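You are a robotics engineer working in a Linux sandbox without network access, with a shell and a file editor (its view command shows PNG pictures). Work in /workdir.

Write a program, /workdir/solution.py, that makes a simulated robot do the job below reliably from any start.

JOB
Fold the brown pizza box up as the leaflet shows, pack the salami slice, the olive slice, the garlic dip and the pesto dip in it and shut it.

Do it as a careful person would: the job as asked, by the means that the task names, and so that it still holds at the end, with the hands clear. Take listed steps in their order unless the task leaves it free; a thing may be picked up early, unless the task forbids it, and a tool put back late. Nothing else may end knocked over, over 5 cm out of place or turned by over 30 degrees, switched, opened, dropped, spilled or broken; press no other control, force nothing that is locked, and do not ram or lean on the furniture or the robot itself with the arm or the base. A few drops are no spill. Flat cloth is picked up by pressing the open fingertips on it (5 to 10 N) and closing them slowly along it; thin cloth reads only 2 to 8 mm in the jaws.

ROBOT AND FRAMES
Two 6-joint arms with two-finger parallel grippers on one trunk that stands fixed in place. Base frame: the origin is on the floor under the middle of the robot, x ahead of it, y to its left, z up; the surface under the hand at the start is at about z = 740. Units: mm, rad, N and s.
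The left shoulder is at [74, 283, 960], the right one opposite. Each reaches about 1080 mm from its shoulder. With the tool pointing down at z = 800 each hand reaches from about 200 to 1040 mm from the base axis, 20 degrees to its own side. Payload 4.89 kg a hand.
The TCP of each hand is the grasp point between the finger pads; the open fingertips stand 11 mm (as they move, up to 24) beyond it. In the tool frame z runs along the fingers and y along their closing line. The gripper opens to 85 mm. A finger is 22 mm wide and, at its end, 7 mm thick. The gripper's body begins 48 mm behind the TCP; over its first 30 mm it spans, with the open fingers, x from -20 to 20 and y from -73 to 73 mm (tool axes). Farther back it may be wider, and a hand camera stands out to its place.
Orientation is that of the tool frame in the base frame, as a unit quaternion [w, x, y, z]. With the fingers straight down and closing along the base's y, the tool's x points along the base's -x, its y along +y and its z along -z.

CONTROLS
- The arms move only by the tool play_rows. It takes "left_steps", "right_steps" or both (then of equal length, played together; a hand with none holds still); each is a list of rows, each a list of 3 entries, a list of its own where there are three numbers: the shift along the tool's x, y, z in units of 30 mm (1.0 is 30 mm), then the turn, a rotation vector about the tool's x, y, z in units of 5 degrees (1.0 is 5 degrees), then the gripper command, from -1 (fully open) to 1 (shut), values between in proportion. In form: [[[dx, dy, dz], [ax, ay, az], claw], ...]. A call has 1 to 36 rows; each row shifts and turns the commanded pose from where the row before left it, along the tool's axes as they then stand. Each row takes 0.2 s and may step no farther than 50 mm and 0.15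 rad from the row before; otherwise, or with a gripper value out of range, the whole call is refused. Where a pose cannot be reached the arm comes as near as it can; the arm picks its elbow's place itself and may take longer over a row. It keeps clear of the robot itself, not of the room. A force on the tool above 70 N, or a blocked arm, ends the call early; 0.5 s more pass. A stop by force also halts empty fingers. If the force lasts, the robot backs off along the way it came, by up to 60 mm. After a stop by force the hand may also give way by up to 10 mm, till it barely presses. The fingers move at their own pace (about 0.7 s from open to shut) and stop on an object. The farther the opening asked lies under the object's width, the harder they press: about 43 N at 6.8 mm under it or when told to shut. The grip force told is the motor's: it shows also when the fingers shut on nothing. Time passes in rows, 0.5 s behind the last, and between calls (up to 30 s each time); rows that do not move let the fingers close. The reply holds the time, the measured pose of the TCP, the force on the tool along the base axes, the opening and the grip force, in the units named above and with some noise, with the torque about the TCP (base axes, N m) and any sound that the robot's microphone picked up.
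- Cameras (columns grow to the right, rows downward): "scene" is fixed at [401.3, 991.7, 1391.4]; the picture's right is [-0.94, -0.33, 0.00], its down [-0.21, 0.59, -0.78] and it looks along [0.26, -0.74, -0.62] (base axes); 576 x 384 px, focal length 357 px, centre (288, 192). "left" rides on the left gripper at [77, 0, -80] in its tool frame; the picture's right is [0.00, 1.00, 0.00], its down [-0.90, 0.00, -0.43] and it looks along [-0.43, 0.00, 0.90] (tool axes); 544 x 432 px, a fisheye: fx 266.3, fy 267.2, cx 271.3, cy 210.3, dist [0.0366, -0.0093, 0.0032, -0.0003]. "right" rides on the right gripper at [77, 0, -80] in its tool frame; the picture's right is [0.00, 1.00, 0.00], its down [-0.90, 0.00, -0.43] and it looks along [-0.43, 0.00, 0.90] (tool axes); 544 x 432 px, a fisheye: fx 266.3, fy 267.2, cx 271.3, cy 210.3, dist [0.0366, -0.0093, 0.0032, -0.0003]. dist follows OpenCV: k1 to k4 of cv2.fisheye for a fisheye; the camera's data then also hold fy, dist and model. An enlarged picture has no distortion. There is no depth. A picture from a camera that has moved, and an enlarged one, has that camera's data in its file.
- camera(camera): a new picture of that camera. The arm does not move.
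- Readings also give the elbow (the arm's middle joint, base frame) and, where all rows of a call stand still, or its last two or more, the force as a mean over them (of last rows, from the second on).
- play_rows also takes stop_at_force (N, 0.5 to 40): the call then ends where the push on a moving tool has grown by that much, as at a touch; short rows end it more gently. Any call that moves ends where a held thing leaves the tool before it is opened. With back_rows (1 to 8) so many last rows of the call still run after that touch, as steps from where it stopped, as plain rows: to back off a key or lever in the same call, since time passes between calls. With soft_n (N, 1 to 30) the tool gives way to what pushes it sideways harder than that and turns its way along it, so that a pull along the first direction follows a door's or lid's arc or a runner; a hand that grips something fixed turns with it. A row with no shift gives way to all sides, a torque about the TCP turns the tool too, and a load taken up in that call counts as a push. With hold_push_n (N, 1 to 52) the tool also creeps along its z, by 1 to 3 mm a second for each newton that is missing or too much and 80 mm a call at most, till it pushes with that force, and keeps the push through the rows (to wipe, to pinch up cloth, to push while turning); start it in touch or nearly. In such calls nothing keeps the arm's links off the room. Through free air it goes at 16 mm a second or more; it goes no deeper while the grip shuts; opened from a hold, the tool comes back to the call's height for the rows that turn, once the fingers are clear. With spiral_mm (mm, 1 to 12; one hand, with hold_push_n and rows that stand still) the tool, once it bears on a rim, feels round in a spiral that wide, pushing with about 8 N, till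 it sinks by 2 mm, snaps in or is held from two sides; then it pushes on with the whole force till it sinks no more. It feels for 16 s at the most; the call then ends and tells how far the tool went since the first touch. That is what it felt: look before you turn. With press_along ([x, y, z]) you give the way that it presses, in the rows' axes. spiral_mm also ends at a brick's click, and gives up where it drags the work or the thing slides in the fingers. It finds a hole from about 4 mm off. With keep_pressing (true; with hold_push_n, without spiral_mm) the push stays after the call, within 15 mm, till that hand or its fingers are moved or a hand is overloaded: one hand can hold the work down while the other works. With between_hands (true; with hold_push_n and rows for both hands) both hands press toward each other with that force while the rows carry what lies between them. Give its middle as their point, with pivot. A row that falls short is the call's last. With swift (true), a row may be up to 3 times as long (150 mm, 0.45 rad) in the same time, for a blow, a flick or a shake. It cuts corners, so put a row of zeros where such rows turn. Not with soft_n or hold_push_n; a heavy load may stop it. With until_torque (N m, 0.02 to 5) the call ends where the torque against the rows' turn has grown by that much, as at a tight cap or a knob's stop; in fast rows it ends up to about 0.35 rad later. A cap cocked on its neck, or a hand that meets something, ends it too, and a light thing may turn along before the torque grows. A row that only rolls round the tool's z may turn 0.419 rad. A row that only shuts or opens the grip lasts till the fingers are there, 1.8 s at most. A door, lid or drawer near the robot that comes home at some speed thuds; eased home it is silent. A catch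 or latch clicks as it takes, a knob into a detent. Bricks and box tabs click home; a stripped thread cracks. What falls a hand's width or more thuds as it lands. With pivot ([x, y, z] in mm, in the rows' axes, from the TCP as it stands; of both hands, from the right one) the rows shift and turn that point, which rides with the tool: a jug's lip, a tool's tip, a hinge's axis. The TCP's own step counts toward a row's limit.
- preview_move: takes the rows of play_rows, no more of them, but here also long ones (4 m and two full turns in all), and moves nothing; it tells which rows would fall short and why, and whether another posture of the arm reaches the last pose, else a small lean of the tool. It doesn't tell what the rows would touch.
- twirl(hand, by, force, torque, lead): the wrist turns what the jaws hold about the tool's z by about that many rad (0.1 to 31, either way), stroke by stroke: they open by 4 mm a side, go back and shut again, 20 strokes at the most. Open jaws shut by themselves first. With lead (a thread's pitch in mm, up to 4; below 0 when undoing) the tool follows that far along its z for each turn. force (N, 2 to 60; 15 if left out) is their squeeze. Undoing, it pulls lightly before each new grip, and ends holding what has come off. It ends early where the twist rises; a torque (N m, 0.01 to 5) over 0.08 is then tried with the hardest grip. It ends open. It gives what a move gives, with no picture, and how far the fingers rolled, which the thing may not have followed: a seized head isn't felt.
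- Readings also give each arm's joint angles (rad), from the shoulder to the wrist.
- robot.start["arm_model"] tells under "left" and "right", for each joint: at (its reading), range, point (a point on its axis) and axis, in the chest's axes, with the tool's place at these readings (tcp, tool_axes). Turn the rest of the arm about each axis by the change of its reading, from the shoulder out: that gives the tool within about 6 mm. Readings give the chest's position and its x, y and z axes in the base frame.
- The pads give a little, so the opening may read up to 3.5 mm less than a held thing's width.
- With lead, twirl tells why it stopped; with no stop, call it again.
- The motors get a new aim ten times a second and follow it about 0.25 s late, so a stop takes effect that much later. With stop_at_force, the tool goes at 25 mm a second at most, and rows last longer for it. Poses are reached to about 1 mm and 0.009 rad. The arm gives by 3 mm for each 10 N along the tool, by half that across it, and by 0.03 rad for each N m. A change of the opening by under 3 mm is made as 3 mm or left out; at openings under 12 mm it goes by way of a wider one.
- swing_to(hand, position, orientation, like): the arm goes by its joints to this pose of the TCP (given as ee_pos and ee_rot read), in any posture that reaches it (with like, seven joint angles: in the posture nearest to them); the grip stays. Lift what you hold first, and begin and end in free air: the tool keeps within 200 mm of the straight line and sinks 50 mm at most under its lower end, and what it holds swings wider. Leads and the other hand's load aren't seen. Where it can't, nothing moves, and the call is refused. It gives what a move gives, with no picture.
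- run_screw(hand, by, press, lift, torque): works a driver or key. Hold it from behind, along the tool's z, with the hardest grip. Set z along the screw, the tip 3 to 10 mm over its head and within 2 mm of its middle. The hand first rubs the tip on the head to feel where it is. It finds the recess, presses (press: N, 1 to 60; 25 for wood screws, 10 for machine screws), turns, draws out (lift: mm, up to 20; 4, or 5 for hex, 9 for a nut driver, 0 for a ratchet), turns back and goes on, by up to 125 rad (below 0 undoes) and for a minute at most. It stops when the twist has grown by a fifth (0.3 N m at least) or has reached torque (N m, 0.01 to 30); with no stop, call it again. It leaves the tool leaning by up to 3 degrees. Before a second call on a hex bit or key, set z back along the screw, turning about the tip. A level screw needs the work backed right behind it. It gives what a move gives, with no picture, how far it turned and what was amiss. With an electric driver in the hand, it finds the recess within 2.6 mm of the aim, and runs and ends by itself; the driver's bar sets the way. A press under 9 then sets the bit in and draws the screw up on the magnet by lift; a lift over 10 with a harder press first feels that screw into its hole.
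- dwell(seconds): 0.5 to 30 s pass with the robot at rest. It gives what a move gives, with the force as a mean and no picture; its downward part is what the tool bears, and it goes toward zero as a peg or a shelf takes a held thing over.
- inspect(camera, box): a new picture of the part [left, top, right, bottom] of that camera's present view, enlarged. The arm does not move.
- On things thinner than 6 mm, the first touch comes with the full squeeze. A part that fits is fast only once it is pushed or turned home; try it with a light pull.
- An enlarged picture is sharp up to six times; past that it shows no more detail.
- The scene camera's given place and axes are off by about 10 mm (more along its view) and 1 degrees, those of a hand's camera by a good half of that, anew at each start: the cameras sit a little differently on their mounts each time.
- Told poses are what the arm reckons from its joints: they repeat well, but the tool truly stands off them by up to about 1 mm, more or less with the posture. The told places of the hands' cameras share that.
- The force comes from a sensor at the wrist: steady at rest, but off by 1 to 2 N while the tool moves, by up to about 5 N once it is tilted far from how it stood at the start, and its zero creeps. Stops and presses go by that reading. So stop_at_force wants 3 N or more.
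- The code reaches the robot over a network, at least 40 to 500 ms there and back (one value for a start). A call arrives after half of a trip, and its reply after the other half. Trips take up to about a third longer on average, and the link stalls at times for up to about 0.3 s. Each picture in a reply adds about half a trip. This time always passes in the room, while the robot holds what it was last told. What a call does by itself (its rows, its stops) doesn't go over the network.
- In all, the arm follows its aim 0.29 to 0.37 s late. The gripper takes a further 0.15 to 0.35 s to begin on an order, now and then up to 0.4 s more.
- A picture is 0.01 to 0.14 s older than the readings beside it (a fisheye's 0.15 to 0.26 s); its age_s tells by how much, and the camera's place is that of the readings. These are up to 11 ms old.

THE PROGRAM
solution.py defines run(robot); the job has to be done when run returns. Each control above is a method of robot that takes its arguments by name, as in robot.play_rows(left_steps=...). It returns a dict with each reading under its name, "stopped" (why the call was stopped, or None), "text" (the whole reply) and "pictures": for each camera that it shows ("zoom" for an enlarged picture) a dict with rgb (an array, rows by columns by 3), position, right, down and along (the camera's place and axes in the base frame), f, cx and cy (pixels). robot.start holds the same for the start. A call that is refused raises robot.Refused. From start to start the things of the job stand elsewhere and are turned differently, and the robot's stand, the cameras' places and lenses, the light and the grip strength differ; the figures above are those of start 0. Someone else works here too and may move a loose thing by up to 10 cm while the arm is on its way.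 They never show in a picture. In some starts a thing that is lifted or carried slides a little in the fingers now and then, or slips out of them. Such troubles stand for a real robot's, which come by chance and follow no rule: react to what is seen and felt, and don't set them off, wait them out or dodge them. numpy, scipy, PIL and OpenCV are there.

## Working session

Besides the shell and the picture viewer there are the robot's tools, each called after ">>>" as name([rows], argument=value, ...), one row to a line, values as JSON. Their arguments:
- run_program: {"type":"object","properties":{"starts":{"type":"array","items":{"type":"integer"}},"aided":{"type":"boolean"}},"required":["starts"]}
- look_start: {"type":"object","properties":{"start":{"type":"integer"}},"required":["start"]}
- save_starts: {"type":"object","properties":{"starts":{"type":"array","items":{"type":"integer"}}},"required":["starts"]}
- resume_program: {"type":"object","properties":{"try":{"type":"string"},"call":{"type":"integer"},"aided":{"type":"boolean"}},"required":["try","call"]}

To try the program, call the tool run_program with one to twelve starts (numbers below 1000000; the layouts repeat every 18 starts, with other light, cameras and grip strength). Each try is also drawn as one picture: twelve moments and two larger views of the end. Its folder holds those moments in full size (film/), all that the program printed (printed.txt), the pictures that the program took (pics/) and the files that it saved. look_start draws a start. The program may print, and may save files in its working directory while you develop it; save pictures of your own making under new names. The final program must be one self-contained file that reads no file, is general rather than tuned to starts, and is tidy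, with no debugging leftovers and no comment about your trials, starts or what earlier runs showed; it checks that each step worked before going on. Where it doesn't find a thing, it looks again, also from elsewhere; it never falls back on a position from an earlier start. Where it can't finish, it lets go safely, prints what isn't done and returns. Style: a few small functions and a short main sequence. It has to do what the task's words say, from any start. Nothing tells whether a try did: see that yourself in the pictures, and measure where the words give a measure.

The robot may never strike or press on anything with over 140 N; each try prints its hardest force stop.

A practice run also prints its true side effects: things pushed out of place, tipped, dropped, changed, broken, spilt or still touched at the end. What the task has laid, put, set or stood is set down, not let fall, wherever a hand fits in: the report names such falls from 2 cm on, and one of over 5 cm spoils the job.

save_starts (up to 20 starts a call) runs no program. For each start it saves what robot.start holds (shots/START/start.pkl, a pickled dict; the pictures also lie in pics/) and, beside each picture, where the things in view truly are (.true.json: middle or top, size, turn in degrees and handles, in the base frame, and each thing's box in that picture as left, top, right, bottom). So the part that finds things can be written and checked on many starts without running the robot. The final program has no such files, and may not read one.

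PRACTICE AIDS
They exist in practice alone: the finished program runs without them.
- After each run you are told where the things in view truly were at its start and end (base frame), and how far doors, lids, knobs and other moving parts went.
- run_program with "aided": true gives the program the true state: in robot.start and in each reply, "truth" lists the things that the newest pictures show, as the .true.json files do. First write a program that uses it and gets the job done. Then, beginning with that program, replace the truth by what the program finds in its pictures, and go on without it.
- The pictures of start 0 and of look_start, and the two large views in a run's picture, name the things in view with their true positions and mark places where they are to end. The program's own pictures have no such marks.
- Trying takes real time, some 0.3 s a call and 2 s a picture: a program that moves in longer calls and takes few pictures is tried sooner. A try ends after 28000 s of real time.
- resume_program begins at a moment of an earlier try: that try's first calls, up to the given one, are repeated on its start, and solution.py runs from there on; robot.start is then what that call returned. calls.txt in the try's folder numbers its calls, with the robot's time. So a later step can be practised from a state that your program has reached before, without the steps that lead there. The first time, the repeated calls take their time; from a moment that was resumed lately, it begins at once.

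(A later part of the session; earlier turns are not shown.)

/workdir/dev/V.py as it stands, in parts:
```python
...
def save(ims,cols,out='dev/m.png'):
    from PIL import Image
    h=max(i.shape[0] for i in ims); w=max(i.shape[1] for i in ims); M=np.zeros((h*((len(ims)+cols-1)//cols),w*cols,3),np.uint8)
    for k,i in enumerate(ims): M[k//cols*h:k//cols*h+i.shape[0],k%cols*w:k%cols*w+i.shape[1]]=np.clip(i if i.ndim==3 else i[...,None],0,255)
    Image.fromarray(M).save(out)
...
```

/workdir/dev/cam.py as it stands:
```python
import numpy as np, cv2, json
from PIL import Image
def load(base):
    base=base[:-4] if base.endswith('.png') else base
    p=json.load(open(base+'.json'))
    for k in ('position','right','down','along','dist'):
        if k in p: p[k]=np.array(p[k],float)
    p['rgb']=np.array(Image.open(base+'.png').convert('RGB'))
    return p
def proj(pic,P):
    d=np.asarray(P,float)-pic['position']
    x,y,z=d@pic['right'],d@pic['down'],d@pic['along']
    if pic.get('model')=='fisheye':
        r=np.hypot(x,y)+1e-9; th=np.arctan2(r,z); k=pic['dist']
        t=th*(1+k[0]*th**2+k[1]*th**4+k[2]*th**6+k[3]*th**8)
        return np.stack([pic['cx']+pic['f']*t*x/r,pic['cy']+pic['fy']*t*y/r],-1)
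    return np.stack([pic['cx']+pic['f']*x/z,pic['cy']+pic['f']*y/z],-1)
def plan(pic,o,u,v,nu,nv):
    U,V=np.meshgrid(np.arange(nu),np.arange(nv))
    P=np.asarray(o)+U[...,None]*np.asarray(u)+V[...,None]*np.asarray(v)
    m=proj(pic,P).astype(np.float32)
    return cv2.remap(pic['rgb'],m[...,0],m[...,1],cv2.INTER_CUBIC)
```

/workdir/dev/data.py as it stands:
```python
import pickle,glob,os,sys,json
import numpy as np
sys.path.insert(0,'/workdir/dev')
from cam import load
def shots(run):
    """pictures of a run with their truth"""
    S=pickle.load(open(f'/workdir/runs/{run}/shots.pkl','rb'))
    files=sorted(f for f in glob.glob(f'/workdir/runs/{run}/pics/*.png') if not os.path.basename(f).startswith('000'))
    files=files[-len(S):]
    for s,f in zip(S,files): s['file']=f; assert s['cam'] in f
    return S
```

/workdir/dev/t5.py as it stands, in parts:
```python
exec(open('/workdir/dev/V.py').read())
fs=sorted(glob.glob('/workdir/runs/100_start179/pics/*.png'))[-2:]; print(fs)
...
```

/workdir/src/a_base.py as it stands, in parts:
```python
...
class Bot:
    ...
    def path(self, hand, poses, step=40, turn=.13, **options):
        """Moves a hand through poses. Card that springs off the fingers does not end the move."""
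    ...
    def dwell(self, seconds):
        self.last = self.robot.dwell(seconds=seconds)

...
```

```bash
cd /workdir && sed -n 830,1213p solution.py
```

```text
        return moved(outer_tip(y, z, tilt, end=BACK), x=-45)

    bot.go(LEFT, moved(at(-3, 283), z=120), moved(at(-3, 283), z=40))
    bot.path(LEFT, [at(-3, 283)] + [at(a) for a in (-3, -1, 1, 3, 5, 8, 11, 14, *range(20, 99, 6))], step=30)
    bot.dwell(12)
    bot.path(LEFT, [at(a) for a in (90, 80, 70, 60, 50, 44)]
             + [moved(outer_tip(327, 222, 35, end=BACK), x=-45), outer_tip(330, 330, 20, end=BACK)])


def lid_axes(angle):
    """The directions up the raised lid and out of its inner face."""
    return vec(0, cos(angle), sin(angle)), vec(0, -sin(angle), cos(angle))


def fold_wing(bot, side):
    """Turns a wing up between the fingers, then pinches it against the lid until the crease has set."""
    def at(lid, angle, reach, opening, slant):
        up, inward = lid_axes(lid)
        out = vec(side, 0, 0) * cos(angle) + inward * sin(angle)
        axes = tool_axes(side * (up * sin(slant) - out * cos(slant)), -up * cos(slant) - out * sin(slant))
        return tips_at(vec(side * 87, 96.5, 1.5) + 195.5 * up + reach * out, axes, opening)

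    def fork(angle, opening=0):
        return at(40, angle, 30, opening, 25)

    def pinch(angle, wider=0, out=0):
        half = (180 - angle) / 2
        return at(43, -half, 10 + out - 27 * cos(half), 54 * sin(half) + 3 / cos(half) + wider, 30)

    start = bot.folds.get(f'{SIDE[side]} wing', 0)
    bot.go(LEFT, (vec(0, 380, 290), rot('x', -45) @ rot('z', -90) @ DOWN, 70),
           drawn_back(fork(start, 70), 90), drawn_back(fork(start, 70), 45))
    bot.path(LEFT, [fork(start, opening) for opening in (70, 55, 40, 25, 10, 0, 0, 0)])
    bot.path(LEFT, [fork(a) for a in np.r_[5:121:7.5, 125] if a > start])
    bot.dwell(6)
    bot.path(LEFT, [fork(a) for a in np.r_[118:65:-7.5]] + [fork(68, 30)] * 3 + [drawn_back(fork(68, 30), 55)])
    bot.path(LEFT, [drawn_back(pinch(67, 16, 40), 55), pinch(67, 16, 40)])
    bot.path(LEFT, [pinch(67, 12, 6), pinch(67)], step=6)
    bot.path(LEFT, [pinch(a) for a in np.r_[75:121:7.5, 127:163:7, [163] * 4]])
    bot.dwell(12)
    bot.path(LEFT, [pinch(a) for a in range(153, 85, -12)] + [pinch(90, 12, 35), drawn_back(pinch(90, 12, 35), 60)])


def fold_flap(bot):
    """Turns the flap up between the fingers until the crease has set."""
    up, inward = lid_axes(40)

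    def fork(angle, opening=0):
        out, near = up * cos(angle) + inward * sin(angle), vec(NEAR, 0, 0)
        axes = tool_axes(near * cos(35) - out * sin(35), -out * cos(35) - near * sin(35))
        return tips_at(vec(0, 96.5, 1.5) + 233 * up + 17 * out, axes, opening)

    start = bot.folds.get('flap', 0)
    bot.go(LEFT, drawn_back(fork(start, 70), 110), drawn_back(fork(start, 70), 50))
    bot.path(LEFT, [fork(start, opening) for opening in (70, 55, 40, 25, 10, 0, 0, 0)])
    bot.path(LEFT, [fork(a) for a in np.r_[5:113:7, 113] if a > start])
    bot.dwell(10)
    bot.path(LEFT, [fork(a) for a in np.r_[106:64:-7]] + [fork(65, 30)] * 3 + [drawn_back(fork(65, 30), 70)])


# ---------------------------------------------------------------- packing

OVER_BOX = view(10, -20, 170, lean=15)


def find_food(bot, food, first):
    """Looks for a thing beside the box and in it, from one place after another, beginning with the given one."""
    middle = vec(bot.edge + 220, bot.place[1] - 250, BOARD_Z)
    poses = [bot.to_box(moved(view(x, y, 230, lean=lean), *middle))
             for x, y, lean in ((-150, -80, 8), (10, -80, 8), (-90, -200, 15), (-120, 40, 15))]
    poses.insert(1, OVER_BOX)
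    for pose in poses[first:] + poses[:first]:
        sight = match_food([bot.picture(RIGHT, pose)], food, middle, 330, np.arange(0, 360, 8), 2)
        if sight.score > food.kind.sure:
            return sight
    raise Unfinished(f'the {food.name} is not to be seen')


def look_closely(bot, food, sight, heading, lean):
    """Makes sure of a thing's place, level and turn from two heights over it."""
    pose = bot.to_box(grasp(food.kind, sight.foot, heading, lean, food.kind.width + 10))
    pictures = [bot.picture(RIGHT, moved(pose, z=z)) for z in (110, 35)]
    in_box = np.abs(bot.to_box((sight.foot, DOWN, 0))[0]).max() < 90
    yaws = sight.yaw + np.r_[-12:13:3, 168:193:3]
    return match_tilted(pictures, food, best_of(*(match_food(pictures, food, vec(*sight.foot[:2], z), 28, yaws, 1)
                                                  for z in ([FLOOR_Z] if in_box else [TABLE_Z, BOARD_Z]))))


def goal_of(bot, food):
    return Sight(1, bot.to_base((vec(*food.place, FLOOR_Z - TABLE_Z), DOWN, 0))[0], bot.place[2])


def lies_well(bot, food, sight):
    """Whether a thing lies at its place, where the wings and the flap come down clear of it."""
    x, y, z = (sight.foot - goal_of(bot, food).foot) @ bot.frame()[1]
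    askew = abs(sin(sight.yaw - bot.place[2])) if food.spots else 0
    return sight.score > food.kind.sure and abs(x) + 25 * askew < 5 and abs(y) < 9 and z < 8


def follow_box(bot, *poses):
    """Looks from above whether the box has been moved, and returns the picture."""
    picture = bot.picture(RIGHT, *poses)
    fit = locate(picture, bot.place, bot.folds, {})
    if fit.good:
        bot.place = fit.place
    return picture


def astray(bot):
    """The things that do not lie at their places in the box."""
    picture, foods = follow_box(bot, OVER_BOX), []
    for food in FOODS:
        _, foot, yaw = goal_of(bot, food)
        if not lies_well(bot, food, match_food([picture], food, foot, 20, yaw + np.r_[-9:10:3, 171:190:3], 1)):
            foods.append(food)
    return foods


def within_reach(pose):
    """Whether the right arm gets to a pose in the base frame with its elbow still a little bent."""
    return np.linalg.norm((pose[0] - 255 * pose[1][:, 2])[:2] - RIGHT_ARM) < 905


def grasp(kind, foot, heading, lean, opening):
    """The pose in which the right hand holds a thing that stands on the point foot."""
    axes = rot('z', heading) @ rot('y', -lean) @ DOWN
    beyond = (kind.grip_z - kind.tip_z) / cos(lean)
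    return jaws(tips_at(foot + vec(0, 0, kind.grip_z) + axes[:, 2] * beyond, axes, kind.width), opening)


def bearing_of(foot):
    return np.degrees(np.arctan2(*(foot[:2] - RIGHT_ARM)[::-1]))


def along(line, heading):
    """Of the two directions along a line, the one that is nearer a heading."""
    return heading + (line - heading + 90) % 180 - 90


def plan_grasp(bot, food, sight, swing):
    """A heading and a lean of the hand that serve both to take a thing and to set it down, or None."""
    ahead, goal = bearing_of(sight.foot), goal_of(bot, food)
    for heading in [along(sight.yaw, ahead)] if food.spots else [ahead + swing, ahead]:
        for lean in (15, 20, 24, 28) if food.spots else (15, 20, 24, 28, 32):
            if (within_reach(grasp(food.kind, sight.foot, heading, lean, 0))
                    and within_reach(grasp(food.kind, goal.foot, goal.yaw, lean, 0))):
                return heading, lean
    return None


def pull_closer(bot, food, sight):
    """Hooks the fingertips behind a thing that lies too far out and draws it toward the robot."""
    ahead = bearing_of(sight.foot)
    heading = (ahead + along(sight.yaw + 90, ahead)) / 2 if food.spots else ahead
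    out = vec(cos(heading), sin(heading), 0)
    behind = sight.foot + (food.kind.width - 4) * out
    steep, flat = (tips_at(behind + vec(0, 0, z), rot('z', heading) @ rot('y', -lean) @ DOWN, 30)
                   for lean, z in ((35, 12.5), (45, 16)))
    pose = bot.to_box(steep if within_reach(steep) else flat)
    bot.go(RIGHT, moved(pose, z=70), moved(pose, z=25))
    bot.touch(RIGHT, 25, 4)
    hooked = bot.to_base(bot.pose(RIGHT))
    bot.path(RIGHT, [bot.to_box(moved(hooked, *(-distance * out))) for distance in (90, 82)], step=8)
    bot.rise(RIGHT, 120)


def carry(bot, step, *poses):
    """Moves the right hand with its load; returns False as soon as that shifts in the jaws or leaves them."""
    bot.play({RIGHT: bot.rows(RIGHT, poses, step, .13)})
    return not bot.last['stopped'] and has_load(bot, RIGHT)


def take(bot, food, sight, heading, lean):
    """Picks a thing up gently and lifts it higher than the walls; returns whether the hand has it well."""
    kind = food.kind
    heading = along(sight.yaw, heading) if food.spots else heading
    pose = bot.to_box(grasp(kind, sight.foot, heading, lean, kind.width + 10))
    bot.go(RIGHT, moved(pose, z=32))
    if bot.touch(RIGHT, 32, 3.5):
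        if bot.pose(RIGHT)[0][2] > pose[0][2] + 6:
            return False
        pose = moved(bot.pose(RIGHT), z=3)
    bot.path(RIGHT, [pose])
    bot.set_jaws(RIGHT, kind.squeeze)
    return carry(bot, 15, *(moved(bot.pose(RIGHT), z=z) for z in (15, TABLE_Z + 72 - sight.foot[2])))


def put(bot, food, lean):
    """Sets the held thing down in the box and returns True; one that shifts on the way is taken back instead."""
    start, pose = bot.pose(RIGHT), grasp(food.kind, vec(*food.place, FLOOR_Z - TABLE_Z), 0, lean, food.kind.squeeze)
    if not carry(bot, 25, moved(pose, z=69)):
        bot.go(RIGHT, moved(bot.pose(RIGHT), z=50), moved(start, z=50))     # it may hang lower than the walls
        return False
    follow_box(bot)
    bot.path(RIGHT, [moved(pose, z=69)], step=25)
    set_down(bot, RIGHT, pose[0][2] - 1)
    bot.set_jaws(RIGHT, food.kind.width + 4)
    bot.rise(RIGHT, 110)
    return True


def pack_one(bot, food, may_pull):
    """Moves a thing until it is seen at its place; if it is out of reach and may not be pulled, returns its x."""
    sight, misses = None, 0
    for _ in range(9):
        sight = sight or find_food(bot, food, misses // 2)
        plan = plan_grasp(bot, food, sight, 25 * misses * (-1) ** misses)
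        if plan is None:
            if not may_pull:
                return sight.foot[0]
            pull_closer(bot, food, sight)
            sight = None
            continue
        sight = look_closely(bot, food, sight, *plan)
        if lies_well(bot, food, sight):
            bot.rise(RIGHT, 130)
            return 0
        if sight.score > food.kind.sure and take(bot, food, sight, *plan) and put(bot, food, plan[1]):
            sight = goal_of(bot, food)
        else:
            let_go(bot, RIGHT)
            sight, misses = None, misses + 1
    raise Unfinished(f'the {food.name} cannot be brought to its place')


# ---------------------------------------------------------------- shutting

def pressing(point, normal, tilt=62, opening=50):
    """The pose with the left hand's inner finger on the outer face of card through a point (y, z)."""
    across, back = vec(cos(tilt), -sin(tilt)), vec(sin(tilt), cos(tilt))
    depth = min((a * across + b * back) @ normal for a, b in ((0, 0), (-6.5, 0), (-13, 6.5)))
    return tips_at(vec(0, *(point + normal * (1.5 - depth))), rot('x', -tilt) @ DOWN, opening, -1)


def behind_lid(angle, distance):
    """Pushes on the lid while it is still in line with the back wall."""
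    return pressing(vec(96.5, 1.5) + distance * vec(cos(angle), sin(angle)), vec(sin(angle), -cos(angle)))


def on_lid(slope, distance=36, tilt=62, opening=50):
    """Pushes on the lid while it stands open by slope on the upright back wall."""
    point = vec(96.5, 51.5) + distance * vec(-cos(slope), sin(slope))
    return pressing(point, vec(sin(slope), cos(slope)), tilt, opening)


def on_lid_and_wall(slope):
    """Pushes on the lid with one finger while the other keeps the back wall upright."""
    tilt, opening = min(62, slope + 17), np.interp(slope, [16, 45], [66, 50])
    for distance in np.arange(34, 80, .25):
        pose = on_lid(slope, distance, tilt, opening)
        if (pose[0] + pose[1] @ vec(0, opening / 2, tip_length(opening)))[1] <= 98:
            break
    return pose


def fence(y, z):
    """The pose with the flanks of the right hand's fingertips at (y, z), facing the front wall."""
    axes = rot('x', 30) @ rot('z', 90) @ DOWN
    return tips_at(vec(0, y, z) + 11 * axes[:, 0], axes, 50)


def tucking(slope, flap, radius=28, wider=0):
    """The pose with the right hand's fingers on lid and flap, bending the flap in to that angle."""
    half, axes = (180 - flap) / 2, rot('x', flap / 2 - slope) @ DOWN
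    crease = vec(0, 96.5 - 183 * cos(slope), 51.5 + 183 * sin(slope))
    opening = 2 * (radius * sin(half) + 1.5 * cos(half)) + wider
    return tips_at(crease + axes[:, 2] * (radius * cos(half) - 1.5 * sin(half)), axes, opening)


def swing_lid(bot):
    """The left hand swings the lid over while the right one braces the box."""
    bot.go(RIGHT, fence(-125, 120), fence(-110, 30))
    bot.path(RIGHT, [fence(-94, 30)], step=4)
    start = behind_lid(26, 215)
    bot.go(LEFT, (vec(0, 400, 300), *start[1:]), drawn_back(start, 60))
    bot.path(LEFT, [behind_lid(a, np.interp(a, [50, 88], [215, 88])) for a in np.arange(26, 89, 3.1)]
             + [on_lid(slope) for slope in range(88, 47, -4)])
    bot.path(LEFT, [on_lid_and_wall(slope) for slope in range(45, 23, -3)])


def grip_crease(bot):
    """Sets the right hand's fingers astride the crease of the flap; returns whether they sit well."""
    for lower in 0, 2, -2:
        bot.path(RIGHT, [drawn_back(tucking(24, 65), 55)])
        bot.path(RIGHT, [drawn_back(tucking(24 - lower, 65), 10), tucking(22, 65)], step=6)
        if bot.opening(RIGHT) < 55 and bot.lag(RIGHT)[2] < 2.5:
            return True
    return False


def tuck_flap(bot):
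    """Bends the flap in, so that it passes behind the front wall; returns whether the lid then goes right down."""
    bot.path(RIGHT, [tucking(22, flap) for flap in (70, 75, 80, 85, 90, 95, 100, 105, 108, 108, 108)]
             + [tucking(slope, 108) for slope in (20, 18, 16, 14, 12, 10.5, 10.5, 10.5)]
             + [tucking(9, 100, 25), tucking(7, 92, 20), tucking(5, 88, 14)])
    home = tips_at(vec(0, -55, 54), rot('x', 20) @ DOWN, 0)
    bot.path(RIGHT, [moved(bot.pose(RIGHT), z=25), moved(home, z=31)])
    bot.touch(RIGHT, 31, 20)
    return bot.reading(RIGHT)[0][2] < bot.to_base(home)[0][2] + 4


def shut_lid(bot):
    """Shuts the lid and takes both hands off it; returns whether it went right down."""
    swing_lid(bot)
    bot.path(RIGHT, [fence(-150, 110)])
    is_down = grip_crease(bot) and tuck_flap(bot)
    bot.path(RIGHT, [moved(bot.pose(RIGHT), -50, -30, 100)])
    park(bot, RIGHT)
    bot.path(LEFT, [moved(bot.pose(LEFT), y=30, z=40), moved(bot.pose(LEFT), y=120, z=240)])
    bot.dwell(10)
    return is_down


# ---------------------------------------------------------------- the job

def fold_tray(bot):
    pin(bot, RIGHT, 30)
    for side, name in SIDE.items():
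        make_fold(bot, LEFT, {f'{name} side': 82}, fold_side, side)
    park(bot, LEFT)
    park(bot, RIGHT)
    pin(bot, LEFT, 50)
    for side, name in SIDE.items():
        make_fold(bot, RIGHT, {f'{name} front ear': 85}, fold_ear, RIGHT, side, FRONT)
    for _ in range(3):
        make_fold(bot, RIGHT, TRAY, fold_front)
        if try_fold(bot, RIGHT, TRAY, seat_front):
            return bot.rise(LEFT, 170)
    raise Unfinished('the tabs of the front wall do not hold')


def fold_lid(bot):
    look(bot, LEFT)
    x, y, _ = bot.place                                 # near the robot the left elbow needs more room
    least_y, yaw = np.interp(x, [660, 755], [170, 135]), np.interp(x, [660, 755], [14, 20])
    slide_tray(bot, vec(x - 6, max(y - 82, least_y), yaw))                  # the flap is to overhang the table's edge
    pin(bot, RIGHT, 50)
    for side, name in SIDE.items():
        make_fold(bot, LEFT, {f'{name} back ear': 85}, fold_ear, LEFT, side, BACK)
    make_fold(bot, LEFT, {'lid': 1, 'back wall': 37.5}, raise_lid)
    if bot.place[0] < 640:                              # too near the robot for the left arm to get round a wing
        bot.rise(RIGHT, 120)
        slide_tray(bot, vec(651, *bot.place[1:]))
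        pin(bot, RIGHT, 50)
    for side, name in SIDE.items():
        make_fold(bot, LEFT, {f'{name} wing': 93}, fold_wing, side)
    make_fold(bot, LEFT, {'flap': 66}, fold_flap)
    bot.rise(RIGHT, 170)


def pack(bot):
    bot.go(LEFT, (vec(35, 250, 330), rot('x', -25) @ DOWN, OPEN))
    left_at = {food: pack_one(bot, food, may_pull=False) for food in FOODS}
    for _ in range(2):
        foods = astray(bot)
        if not foods:
            return
        for food in sorted(foods, key=left_at.get):     # the nearer first, or one would be pulled against the other
            pack_one(bot, food, may_pull=True)


def shut(bot):
    park(bot, RIGHT)
    look(bot, LEFT)
    for _ in range(3):
        is_down = shut_lid(bot)
        if look(bot, RIGHT, SHUT) and is_down:
            return
    raise Unfinished('the lid will not stay shut')


def run(robot):
    bot = Bot(robot)
    steps = [(place_blank, 'placing the blank'), (fold_tray, 'folding the tray'), (fold_lid, 'folding the lid'),
             (pack, 'packing the food'), (shut, 'shutting the box')]
    try:
        while steps:
            steps[0][0](bot)
            steps.pop(0)
    except (Unfinished, robot.Refused) as reason:
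        for hand in HANDS:
            with suppress(Unfinished, robot.Refused):
                let_go(bot, hand)
        print(f'Stopped, as {reason}. Not done:', ', '.join(name for _, name in steps))
```

```bash
cd /workdir && for s in 228 231 234; do echo == $s; sed -n 40,125p runs/108_start$s/calls.txt | awk '{printf "%s:%s:%s  ", $1,$2,substr($4,1,3)} END {print ""}'; done; echo == 221; sed -n 40,105p runs/108_start221/calls.txt | awk '{printf "%s:%s:%s  ", $1,$2,substr($4,1,3)} END {print ""}'; cat dev/build.sh; ls src; cat dev/V.py
```

```text
== 228
40:99.4:cam  41:104.4:pla  42:107.7:pla  43:110.3:pla  44:113.2:pla  45:113.3:cam  46:118.6:pla  47:119.8:pla  48:121.4:pla  49:122.4:pla  50:123.5:dwe  51:125.5:pla  52:126.5:pla  53:127.7:pla  54:131.6:pla  55:131.7:cam  56:136.4:pla  57:136.5:cam  58:141.1:pla  59:141.2:cam  60:145.8:pla  61:149.0:pla  62:151.5:pla  63:154.1:pla  64:154.2:cam  65:159.7:pla  66:160.9:pla  67:166.2:pla  68:178.8:dwe  69:180.8:pla  70:184.7:pla  71:184.8:cam  72:192.1:pla  73:193.6:pla  74:199.6:pla  75:212.2:dwe  76:214.2:pla  77:218.0:pla  78:218.2:cam  79:222.4:pla  80:223.4:pla  81:225.1:pla  82:226.2:pla  83:227.2:pla  84:228.6:pla  85:230.7:pla  86:235.4:pla  87:238.7:pla  88:241.2:pla  89:246.0:pla  90:246.3:cam  91:250.1:pla  92:254.7:pla  93:267.5:dwe  94:269.7:pla  95:271.9:pla  96:272.1:cam  97:276.8:pla  98:281.4:pla  99:294.0:dwe  100:296.2:pla  101:299.4:pla  102:299.5:cam  103:304.7:pla  104:306.0:pla  105:313.3:pla  106:316.1:pla  107:319.9:pla  108:322.9:pla  109:327.9:pla  110:336.2:pla  111:337.4:pla  112:340.3:pla  113:343.8:pla  114:347.6:pla  115:351.3:pla  116:355.9:pla  117:357.6:pla  118:359.5:pla  119:361.8:pla  120:361.9:cam  121:370.0:pla  122:371.4:pla  123:374.3:pla  124:375.4:pla  125:376.4:pla  
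== 231
40:100.0:pla  41:101.6:pla  42:103.3:pla  43:104.4:dwe  44:105.5:pla  45:107.4:pla  46:108.8:pla  47:112.7:pla  48:112.8:cam  49:117.8:pla  50:117.9:cam  51:122.6:pla  52:122.8:cam  53:127.9:pla  54:131.1:pla  55:133.6:pla  56:136.9:pla  57:137.0:cam  58:141.8:pla  59:143.0:pla  60:148.3:pla  61:160.9:dwe  62:162.9:pla  63:166.8:pla  64:166.9:cam  65:173.5:pla  66:174.9:pla  67:180.1:pla  68:192.8:dwe  69:194.8:pla  70:198.6:pla  71:198.8:cam  72:203.3:pla  73:204.3:pla  74:205.9:pla  75:207.1:pla  76:208.1:pla  77:209.5:pla  78:211.5:pla  79:217.0:pla  80:220.3:pla  81:222.8:pla  82:227.6:pla  83:227.8:cam  84:232.1:pla  85:236.8:pla  86:249.4:dwe  87:251.6:pla  88:253.9:pla  89:254.0:cam  90:259.2:pla  91:263.8:pla  92:276.5:dwe  93:278.7:pla  94:280.9:pla  95:281.1:cam  96:285.6:pla  97:287.0:pla  98:294.2:pla  99:297.1:pla  100:301.3:pla  101:307.9:pla  102:311.4:pla  103:312.4:pla  104:315.3:pla  105:317.3:pla  106:321.4:pla  107:324.4:pla  108:327.9:pla  109:328.9:pla  110:329.9:pla  111:331.6:pla  112:331.7:cam  113:337.7:pla  114:339.0:pla  115:341.9:pla  116:342.9:pla  117:343.9:pla  118:347.8:pla  119:347.9:cam  120:351.5:pla  121:352.5:pla  122:353.9:pla  123:357.8:pla  124:357.9:cam  125:361.7:pla  
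== 234
40:95.8:pla  41:97.2:pla  42:98.1:pla  43:99.2:dwe  44:101.0:pla  45:101.9:pla  46:103.0:pla  47:106.7:pla  48:106.8:cam  49:111.3:pla  50:111.5:cam  51:115.8:pla  52:115.9:cam  53:120.4:pla  54:123.5:pla  55:125.3:pla  56:127.8:pla  57:127.9:cam  58:133.2:pla  59:134.3:pla  60:139.4:pla  61:152.0:dwe  62:153.9:pla  63:157.7:pla  64:157.8:cam  65:163.6:pla  66:165.0:pla  67:170.1:pla  68:182.7:dwe  69:184.6:pla  70:188.3:pla  71:188.5:cam  72:192.8:pla  73:193.7:pla  74:196.1:pla  75:197.0:pla  76:197.9:pla  77:199.2:pla  78:201.1:pla  79:205.7:pla  80:208.9:pla  81:210.6:pla  82:215.2:pla  83:215.3:cam  84:218.7:pla  85:223.2:pla  86:235.8:dwe  87:237.9:pla  88:240.1:pla  89:240.2:cam  90:245.6:pla  91:250.2:pla  92:262.8:dwe  93:264.9:pla  94:267.0:pla  95:267.1:cam  96:272.1:pla  97:273.4:pla  98:280.6:pla  99:283.3:pla  100:287.4:pla  101:296.2:pla  102:297.1:pla  103:299.2:pla  104:301.9:pla  105:305.7:pla  106:308.6:pla  107:311.5:pla  108:312.4:pla  109:313.4:pla  110:314.9:pla  111:315.0:cam  112:322.1:pla  113:323.4:pla  114:326.2:pla  115:327.1:pla  116:328.0:pla  117:331.7:pla  118:331.9:cam  119:335.0:pla  120:335.9:pla  121:337.2:pla  122:340.9:pla  123:341.1:cam  124:344.7:pla  125:346.7:pla  
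== 221
40:102.7:pla  41:108.0:pla  42:120.7:dwe  43:122.8:pla  44:126.7:pla  45:126.9:cam  46:132.7:pla  47:134.2:pla  48:139.5:pla  49:152.2:dwe  50:154.3:pla  51:158.1:pla  52:158.3:cam  53:161.5:pla  54:162.5:pla  55:164.3:pla  56:165.3:pla  57:166.4:pla  58:167.9:pla  59:169.9:pla  60:174.7:pla  61:178.0:pla  62:180.5:pla  63:185.2:pla  64:185.4:cam  65:189.2:pla  66:193.8:pla  67:206.6:dwe  68:208.8:pla  69:211.1:pla  70:211.3:cam  71:216.7:pla  72:221.4:pla  73:234.1:dwe  74:236.3:pla  75:238.6:pla  76:238.9:cam  77:244.2:pla  78:245.6:pla  79:252.9:pla  80:255.8:pla  81:260.0:pla  82:268.0:pla  83:270.3:pla  84:273.1:pla  85:277.2:pla  86:280.3:pla  87:283.6:pla  88:284.7:pla  89:285.7:pla  90:287.4:pla  91:287.6:cam  92:294.8:pla  93:296.3:pla  94:299.1:pla  95:300.2:pla  96:301.3:pla  97:305.2:pla  98:305.4:cam  99:309.3:pla  100:310.5:pla  101:311.9:pla  102:315.8:pla  103:316.1:cam  104:320.1:pla  105:322.3:pla  
cd /workdir; python - "$@" <<'P'
import sys
parts=['a_base','b_model','b_see','c_look','c_steps']+sys.argv[1:]
open('solution.py','w').write('\n'.join(open(f'src/{p}.py').read().rstrip('\n')+'\n' for p in parts))
P
python -m pyflakes solution.py 2>/dev/null | head; python -c "import ast;ast.parse(open('/workdir/solution.py').read())"; wc -l solution.py
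a_base.py
b_model.py
b_see.py
b_truth.py
c_look.py
c_steps.py
exp.py
z_bad.py
z_exp.py
z_gain.py
z_jolt.py
z_log.py
z_p1.py
z_p2.py
z_p3.py
z_p4.py
z_p5.py
z_probe.py
z_short.py
import sys,glob,time; sys.path.insert(0,'/workdir/dev')
from data import *; from mont import mont
from cam import load as _load
for f in ("a_base","b_model","b_see","c_look","c_steps"):
    if os.path.exists(f'/workdir/src/{f}.py'): exec(compile(open(f'/workdir/src/{f}.py').read(),f,'exec'))
RUNS=[os.path.basename(r) for p in ('045','048') for r in sorted(glob.glob(f'/workdir/runs/{p}_*'))]
def pic(s,mount=None):
    p=_load(s['file'] if isinstance(s,dict) else s); p['mount']=np.zeros(6) if mount is None else mount; return p
TN={'left side':'near side','right side':'far side','left front ear':'near front ear','right front ear':'far front ear','left back ear':'near back ear','right back ear':'far back ear','front wall':'front wall','wall top':'wall top','inner wall':'inner wall','back wall':'back wall','lid':'lid','left lid wing':'near wing','right lid wing':'far wing','lid flap':'flap'}
def tfolds(T): return {TN[k]:t['now'] for k,t in T.items() if k in TN}
def tplace(Ts):
    if isinstance(Ts,dict): Ts=[Ts]
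    A=[];P=[]
    for T in Ts:
        M={'':(0,0),'front wall':(0,-96.5),'back wall':(0,96.5),'left side':(-91.5,-0.25),'right side':(91.5,-0.25)}
        if abs(T.get('back wall',{'now':9})['now'])<3: M['lid']=(0,146.5); M['lid flap']=(0,329.5)
        if abs(T.get('front wall',{'now':9})['now'])<3: M['wall top']=(0,-146.5); M['inner wall']=(0,-153.5)
        for k in M:
            if k in T: A.append(M[k]); P.append(T[k].get('pivot',T[k].get('centre'))[:2])
    A=np.array(A,float);P=np.array(P,float)
    if len(A)<3: return None
    a=(A-A.mean(0))@[1,1j]; p=(P-P.mean(0))@[1,1j]; yaw=np.degrees(np.angle((p*a.conj()).sum()))
    return vec(*(P.mean(0)-rot('z',yaw)[:2,:2]@A.mean(0)),yaw)
def draw(p,place,folds,edges=None,k=2):
    im=cv2.resize(p['rgb'],None,fx=k,fy=k,interpolation=cv2.INTER_CUBIC)
    n,pt,px,nr=silhouette(p,place,folds)
    for q in px: cv2.circle(im,tuple(np.int32((q*k+(k-1)/2)*16)),12,(0,0,255),-1,shift=4)
    if edges is not None:
        for q in edges[3]: cv2.circle(im,tuple(np.int32((q*k+(k-1)/2)*16)),12,(255,0,0),-1,shift=4)
    return im
def save(ims,cols,out='dev/m.png'):
    from PIL import Image
    h=max(i.shape[0] for i in ims); w=max(i.shape[1] for i in ims); M=np.zeros((h*((len(ims)+cols-1)//cols),w*cols,3),np.uint8)
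    for k,i in enumerate(ims): M[k//cols*h:k//cols*h+i.shape[0],k%cols*w:k%cols*w+i.shape[1]]=np.clip(i if i.ndim==3 else i[...,None],0,255)
    Image.fromarray(M).save(out)
np.set_printoptions(precision=2,suppress=True,linewidth=170)
```

```bash
cd /workdir && diff old/solution_103.py old/solution_107.py; cat src/z_probe.py | head -60; echo ------; cat src/z_log.py | head -80; ls runs/108_start228/pics | head -60 | tr '\n' ' '
```

```text
156c156
<             if self.last['stopped']:
---
>             if self.last['stopped'] or 'out of reach' in self.last['text']:
1163,1164c1163,1165
<     x, y, _ = bot.place                                 # turned so that the flap overhangs the table's edge
<     slide_tray(bot, vec(x - 6, max(y - 82, np.interp(x, [605, 755], [170, 135])), np.interp(x, [605, 755], [14, 20])))
---
>     x, y, _ = bot.place                                 # near the robot the left elbow needs more room
>     least_y, yaw = np.interp(x, [660, 755], [170, 135]), np.interp(x, [660, 755], [14, 20])
>     slide_tray(bot, vec(x - 6, max(y - 82, least_y), yaw))                  # the flap is to overhang the table's edge

def angles(bot):
    r=bot.robot.camera(camera='scene'); T={t['name'].replace('brown pizza box','').strip():t for t in r.get('truth',[])}
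    if not all(k in T for k in('front wall','wall top','inner wall')):
        r=bot.robot.camera(camera='right'); T.update({t['name'].replace('brown pizza box','').strip():t for t in r.get('truth',[])})
    return ' '.join(f"{SH[n]}={T[n]['now']:.0f}" for n in ('front wall','wall top','inner wall') if n in T)
def state(bot,tag):
    m=bot.to_box((*bot.reading(RIGHT),0))[0]
    print(tag,'d',fmt(m-bot.pose(RIGHT)[0]),'F',fmt(force(bot,RIGHT)),'op',bot.opening(RIGHT),angles(bot))
def setup(robot):
    bot=Bot(robot); T={}
    for cam in ('scene','left','right'):
        T.update({t['name'].replace('brown pizza box','').strip():t for t in robot.camera(camera=cam).get('truth',[])})
    bot.place=true_place(T); print('place',fmt(bot.place))
    return bot
------

import pickle, sys, time
SH={'left side':'LS','right side':'RS','left front ear':'LFE','right front ear':'RFE','left back ear':'LBE','right back ear':'RBE','front wall':'FW','wall top':'WT','inner wall':'IW','back wall':'BW','lid':'LID','left lid wing':'LW','right lid wing':'RW','lid flap':'FL'}
NCALL=[0]; SEEN={}; SHOTS=[]; LAST={}
def log(*a):
    with open('log.txt','a') as f: print(NCALL[0],*a,file=f)
def fmt(v): return '('+' '.join(f'{x:.1f}' for x in v)+')'
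def caller(skip):
    f=sys._getframe(2)
    while f.f_code.co_name in skip: f=f.f_back
    return f.f_code.co_name
def force(bot,hand): return bot.frame()[1].T @ vec(*bot.last[hand + '_contact_force'])
_play=Bot.play
def play(self,rows,**o):
    NCALL[0]+=1
    try: return _play(self,rows,**o)
    finally:
        h=list(rows)[0]; L=self.last
        e=' '.join(l for l in L['text'].split('\n') if not l.startswith(('time','left_','right_','chest','left joints','right joints')))
        if 'by as much as was asked' in e: e='TOUCH'
        m=self.to_box((*self.reading(h),0))[0]
        log(caller(('path','go','touch','stay','rise','under_edge','picture','picture_','set_down','carry')),h[0],fmt(m),'d',fmt(m-self.pose(h)[0]),'F',fmt(force(self,h)),'op',self.opening(h),L[h+'_grasp_force'],'|',fmt(force(self,LEFT if h==RIGHT else RIGHT)),e[:200])
Bot.play=play
_dwell=Bot.dwell
def dwell(self,s):
    NCALL[0]+=1; _dwell(self,s); log('dwell',fmt(force(self,LEFT)),fmt(force(self,RIGHT)))
Bot.dwell=dwell
def true_place(T):
    M={'':(0,0),'front wall':(0,-96.5),'back wall':(0,96.5),'left side':(-91.5,-0.25),'right side':(91.5,-0.25)}
    if abs(T.get('back wall',{'now':9})['now'])<3: M['lid']=(0,146.5); M['lid flap']=(0,329.5)
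    A=np.array([M[k] for k in M if k in T],float); P=np.array([T[k].get('pivot',T[k].get('centre'))[:2] for k in M if k in T],float)
    if len(A)<3: return vec(np.nan,np.nan,np.nan)
    a=(A-A.mean(0))@[1,1j]; p=(P-P.mean(0))@[1,1j]; yaw=np.degrees(np.angle((p*a.conj()).sum()))
    return vec(*(P.mean(0)-rot('z',yaw)[:2,:2]@A.mean(0)),yaw)
def picture_(self,hand,*poses):
    self.go(hand, *poses, *[poses[-1] if poses else self.pose(hand)] * 2, slack=np.inf)
    NCALL[0]+=1; r=self.robot.camera(camera=hand)
    T={t['name'].replace('brown pizza box','').strip():t for t in r.get('truth',[])}
    SEEN.update(T); LAST.clear(); LAST.update(T); tag=caller(('<listcomp>','search'))
    SHOTS.append(dict(n=NCALL[0],cam=hand,tag=tag,truth=T,place=self.place.copy(),folds=dict(self.folds),mount=self.mount[hand].copy(),edge=self.edge,tcp={h:self.reading(h) for h in HANDS},op={h:self.opening(h) for h in HANDS}))
    pickle.dump(SHOTS,open('shots.pkl','wb'))
    if tag in('look','calibrate'): log('T',fmt(true_place(T)),' '.join(sorted(f"{SH[n]}={t['now']:.0f}" for n,t in T.items() if n in SH and abs(t['now'])>1.5)))
    return {**r['pictures'][hand],'mount':self.mount[hand]}
Bot.picture=picture_
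_locate=locate; _fit=fit_box; SC=[]
def fit_box(*a,**k):
    r=_fit(*a,**k); SC.append(r.score)
    if k.get('calibrate'): log('CAL',r.score,r.good,'err',fmt(r.place-true_place(LAST)),np.round(r.mount,2))
    return r
def locate(picture,place,folds,wanted):
    SC.clear(); r=_locate(picture,place,folds,wanted); SHOTS[-1]['wanted']=wanted
    log('FIT',list(wanted)[-1] if wanted else '-',r.good,r.score,'err',fmt(r.place-true_place(LAST)),'dev',fmt([r.folds[k]-a for k,a in wanted.items()][-3:]),[int(s) for s in SC])
    return r
_free=free_table
def free_table(*a):
    r=_free(*a); log('EDGE',fmt(r)); return r
_match=match_food
_tilted=match_tilted
def match_tilted(p,food,s):
    r=_tilted(p,food,s); t=LAST.get(food.name)
    if r is not s: log('TILTED',food.name,'%.2f -> %.2f'%(s.score,r.score),fmt(r.foot),*((t['centre'],t['tilt']) if t else ()))
    return r
def match_food(picture,food,foot,radius,yaws,step,*tilt):
    r=_match(picture,food,foot,radius,yaws,step,*tilt); t=LAST.get(food.name)
    if tilt: return r
    log('FOOD',caller(('<genexpr>','search')),food.name,'%.2f'%r.score,fmt(r.foot),*(('err',fmt(r.foot-[*t['centre'][:2],t['foot_top_z'][0]]),'yaw %.0f'%((r.yaw-t['yaw']+180)%360-180 if food.spots else 0),'tilt',t['tilt']) if t else ()))
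    return r
000_left.json 000_left.png 000_right.json 000_right.png 000_scene.json 000_scene.png 002_left.json 002_left.png 005_left.json 005_left.png 008_left.json 008_left.png 010_left.json 010_left.png 013_left.json 013_left.png 023_left.json 023_left.png 033_left.json 033_left.png 043_left.json 043_left.png 050_right.json 050_right.png 052_right.json 052_right.png 055_right.json 055_right.png 061_left.json 061_left.png 073_left.json 073_left.png 076_left.json 076_left.png 078_left.json 078_left.png 085_left.json 085_left.png 094_left.json 094_left.png 103_left.json 103_left.png 117_right.json 117_right.png 125_right.json 125_right.png 132_right.json 132_right.png 153_right.json 153_right.png 161_right.json 161_right.png 166_left.json 166_left.png 177_left.json 177_left.png 183_left.json 183_left.png 190_left.json 190_left.png 
```

```bash
cd /workdir && python - <<'P'
exec(open('/workdir/dev/V.py').read())
ims=[]
for d in ('108_start228','108_start231','108_start234'):
    fs=[f for f in sorted(glob.glob(f'/workdir/runs/{d}/pics/*left.png')) if not os.path.basename(f).startswith('000')]
    k=8 if d.endswith('228') else 7
    for f in fs[k:k+3]:
        im=cv2.imread(f)[...,::-1].copy(); cv2.putText(im,d[-3:]+' '+os.path.basename(f)[:3],(2,20),0,.7,(255,255,0),2); ims.append(im)
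save(ims,3)
P
```

```text
(no output)
```

View /workdir/dev/m.png

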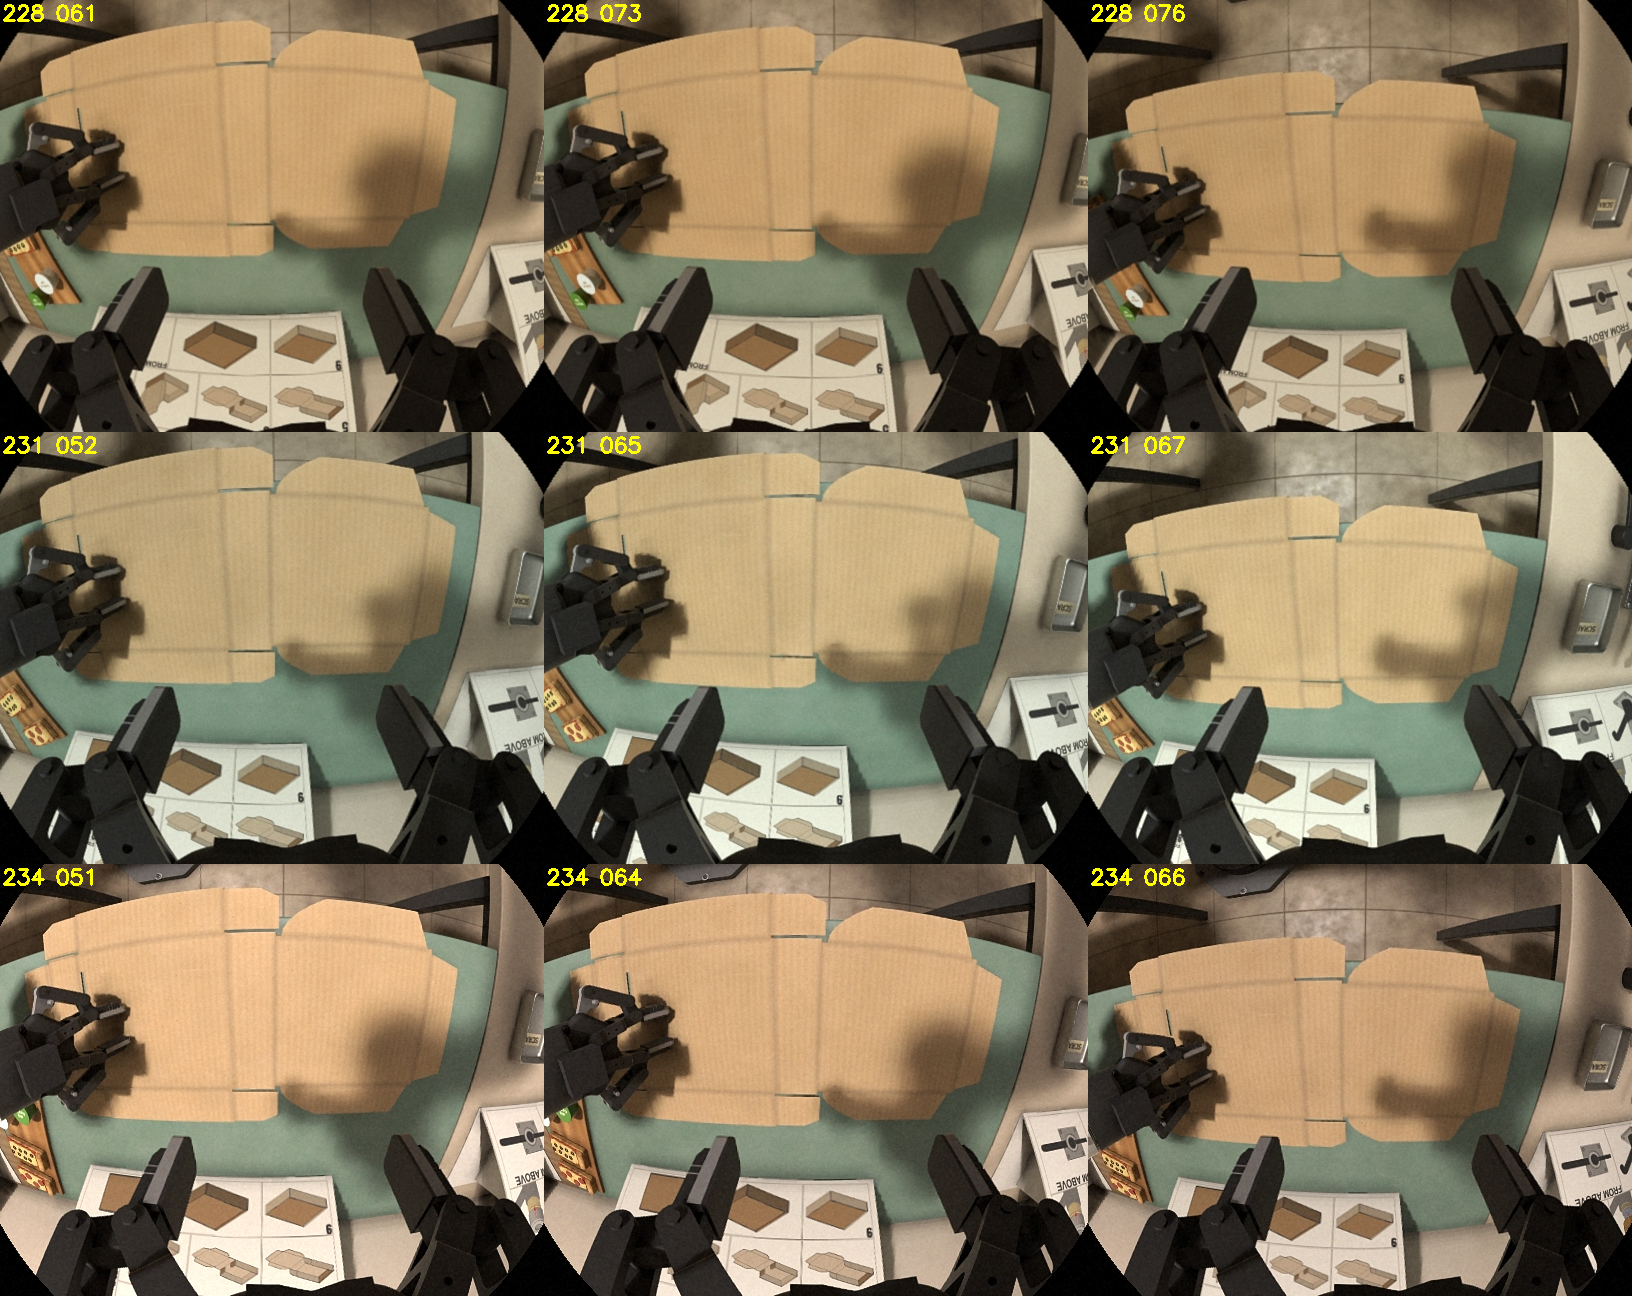

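```bash
cd /workdir; sed -n 30,44p runs/108_start231/calls.txt; cat > solution.py <<'P'
def run(robot):
    print(robot.start['text'])
P
```

```text
30 75.6 s play_rows
31 75.7 s camera
32 79.6 s play_rows
33 79.8 s camera
34 84.8 s play_rows
35 88.0 s play_rows
36 90.6 s play_rows
37 93.6 s play_rows
38 93.7 s camera
39 98.8 s play_rows
40 100.0 s play_rows
41 101.6 s play_rows
42 103.3 s play_rows
43 104.4 s dwell
44 105.5 s play_rows
```

>>> resume_program(try="108_start231", call=41, aided=true)

```text
start 231: the program ran to its end; ended at 102 s after 0 calls; force stops 1, the hardest at 70 N; side effects: pizza box is still touched; picture: runs/109_start231/film.png
truly, at the start (base frame, mm): brown pizza box middle [813.0, 68.0, 741.0], turned 19.0 degrees; salami slice middle [1025.0, -189.0, 760.0], turned 114.0 degrees; brown pizza box inside top [812.0, 69.0, 743.0], turned 19.0 degrees; olive slice middle [950.0, -223.0, 760.0], turned 114.0 degrees; garlic dip middle [889.0, -289.0, 763.0], turned 114.0 degrees; pesto dip middle [823.0, -242.0, 763.0], turned 114.0 degrees; bristle head middle [678.0, -475.0, 759.0], turned -90.0 degrees; soap valve middle [748.0, -405.0, 752.0], turned -90.0 degrees; brown pizza box left back ear middle [663.0, 144.0, 741.0], turned to 0.0 degrees (shut 90.0, open 0.0); pump spring middle [778.0, -475.0, 753.0], turned -90.0 degrees; brown pizza box left side middle [702.0, 30.0, 741.0], turned to 0.0 degrees (shut 90.0, open 0.0); brown pizza box left lid wing middle [633.0, 261.0, 741.0], turned to 0.0 degrees (shut 90.0, open 0.0); pump piston middle [848.0, -430.0, 754.0], turned -90.0 degrees; brown pizza box back wall middle [773.0, 183.0, 741.0], turned to -0.0 degrees (shut 90.0, open 0.0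); brush stand middle [758.0, -590.0, 751.0], turned -90.0 degrees; brown pizza box lid middle [735.0, 293.0, 741.0], turned to 0.0 degrees (shut 90.0, open 0.0)
truly, at the end (base frame, mm): brown pizza box middle [760.0, 137.0, 741.0], turned 0.0 degrees; salami slice middle [1025.0, -189.0, 760.0], turned 114.0 degrees; brown pizza box inside top [760.0, 139.0, 743.0], turned 0.0 degrees; olive slice middle [950.0, -223.0, 760.0], turned 114.0 degrees; garlic dip middle [889.0, -289.0, 763.0], turned 114.0 degrees; pesto dip middle [823.0, -242.0, 763.0], turned 114.0 degrees; brown pizza box left side middle [643.0, 138.0, 742.0], turned to 0.1 degrees (shut 90.0, open 0.0); brown pizza box front wall middle [759.0, 15.0, 742.0], turned to 0.1 degrees (shut 90.0, open 0.0); brown pizza box wall top middle [759.0, -13.0, 742.0], turned to 0.3 degrees (shut 90.0, open 0.0); brown pizza box left back ear middle [644.0, 259.0, 742.0], turned to 0.1 degrees (shut 90.0, open 0.0); brown pizza box right side middle [876.0, 136.0, 742.0], turned to 0.2 degrees (shut 90.0, open 0.0); brown pizza box inner wall middle [758.0, -41.0, 742.0], turned to -0.0 degrees (shut 90.0, open 0.0); brown pizza box left front ear middle [642.0, 15.0, 742.0], turned to 0.2 degrees (shut 90.0, open 0.0); brown pizza box right front ear middle [875.0, 14.0, 742.0], turned to 0.1 degrees (shut 90.0, open 0.0); brown pizza box back wall middle [760.0, 259.0, 741.0], turned to 0.0 degrees (shut 90.0, open 0.0); brown pizza box right back ear middle [877.0, 258.0, 742.0], turned to 0.1 degrees (shut 90.0, open 0.0)
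truly, parts that move: brown pizza box left back ear turns from 90 (shut) to 0 (open) degrees: 0 at the start, 0 to 0.1 on the way, 0.1 at the end; brown pizza box left side turns from 90 (shut) to 0 (open) degrees: 0 at the start, 0 to 0.1 on the way, 0.1 at the end; brown pizza box left lid wing turns from 90 (shut) to 0 (open) degrees: 0 at the start, 0 to 0.1 on the way, 0.1 at the end; brown pizza box back wall turns from 90 (shut) to 0 (open) degrees: -0 at the start, -0 to 0.1 on the way, 0 at the end; brown pizza box lid turns from 90 (shut) to 0 (open) degrees: 0 at the start, 0 to 0 on the way, 0 at the end; brown pizza box right lid wing turns from 90 (shut) to 0 (open) degrees: 0 at the start, 0 to 0.2 on the way, 0.2 at the end; brown pizza box right back ear turns from 90 (shut) to 0 (open) degrees: 0 at the start, 0 to 0.1 on the way, 0.1 at the end; brown pizza box lid flap turns from 90 (shut) to 0 (open) degrees: 0 at the start, 0 to 0.2 on the way, 0.2 at the end
time: 101.6
left_ee_pos: [660.2, 152.6, 750.3]
left_ee_rot: [0.024, 0.704, 0.709, 0.025]
left_contact_force: [-0.8, -0.4, 1.9]
left_torque: [-0.06, -0.09, -0.04]
left_opening: 85.3
left_grasp_force: 0.2
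left_joint angles: [0.22, 0.703, 0.0, 1.735, 2.506, 1.587, -1.344]
left_elbow: [327.1, 352.9, 1283.9]
right_ee_pos: [758.2, 91.2, 768.7]
right_ee_rot: [0.161, -0.686, 0.693, 0.153]
right_contact_force: [-0.2, -1.7, 4.4]
right_torque: [-0.03, 0.1, 0.04]
right_opening: 29.6
right_grasp_force: 0.0
right_joint angles: [0.361, 1.031, 0.0, 1.105, 2.318, 1.157, -1.162]
right_elbow: [399.0, -284.2, 1178.1]
left joints allow a turn about the tool's z of: [1.571, -4.363]
chest position: [-0.1, -0.2, 960.0]
chest axes: [[1.0, 0.0, 0.0002], [0.0, 1.0, 0.0001], [-0.0002, -0.0001, 1.0]]
stops so far: 1, the hardest at 70 N
stopped in row 5 (right hand): the force on the tool passed its limit at 70 N (the readings are from after the stop); the commanded pose is now the measured one
```

```bash
cd /workdir && cat > solution.py <<'P'
def run(robot):
    def show(r):
        print(' | '.join(l for l in r['text'].split('\n') if not l.startswith(('chest','left_joint','right_joint','left_elbow','right_elbow','left joints'))))
    show(robot.start)
    for _ in range(4):
        show(robot.dwell(seconds=2))
P
```

```text
(no output)
```

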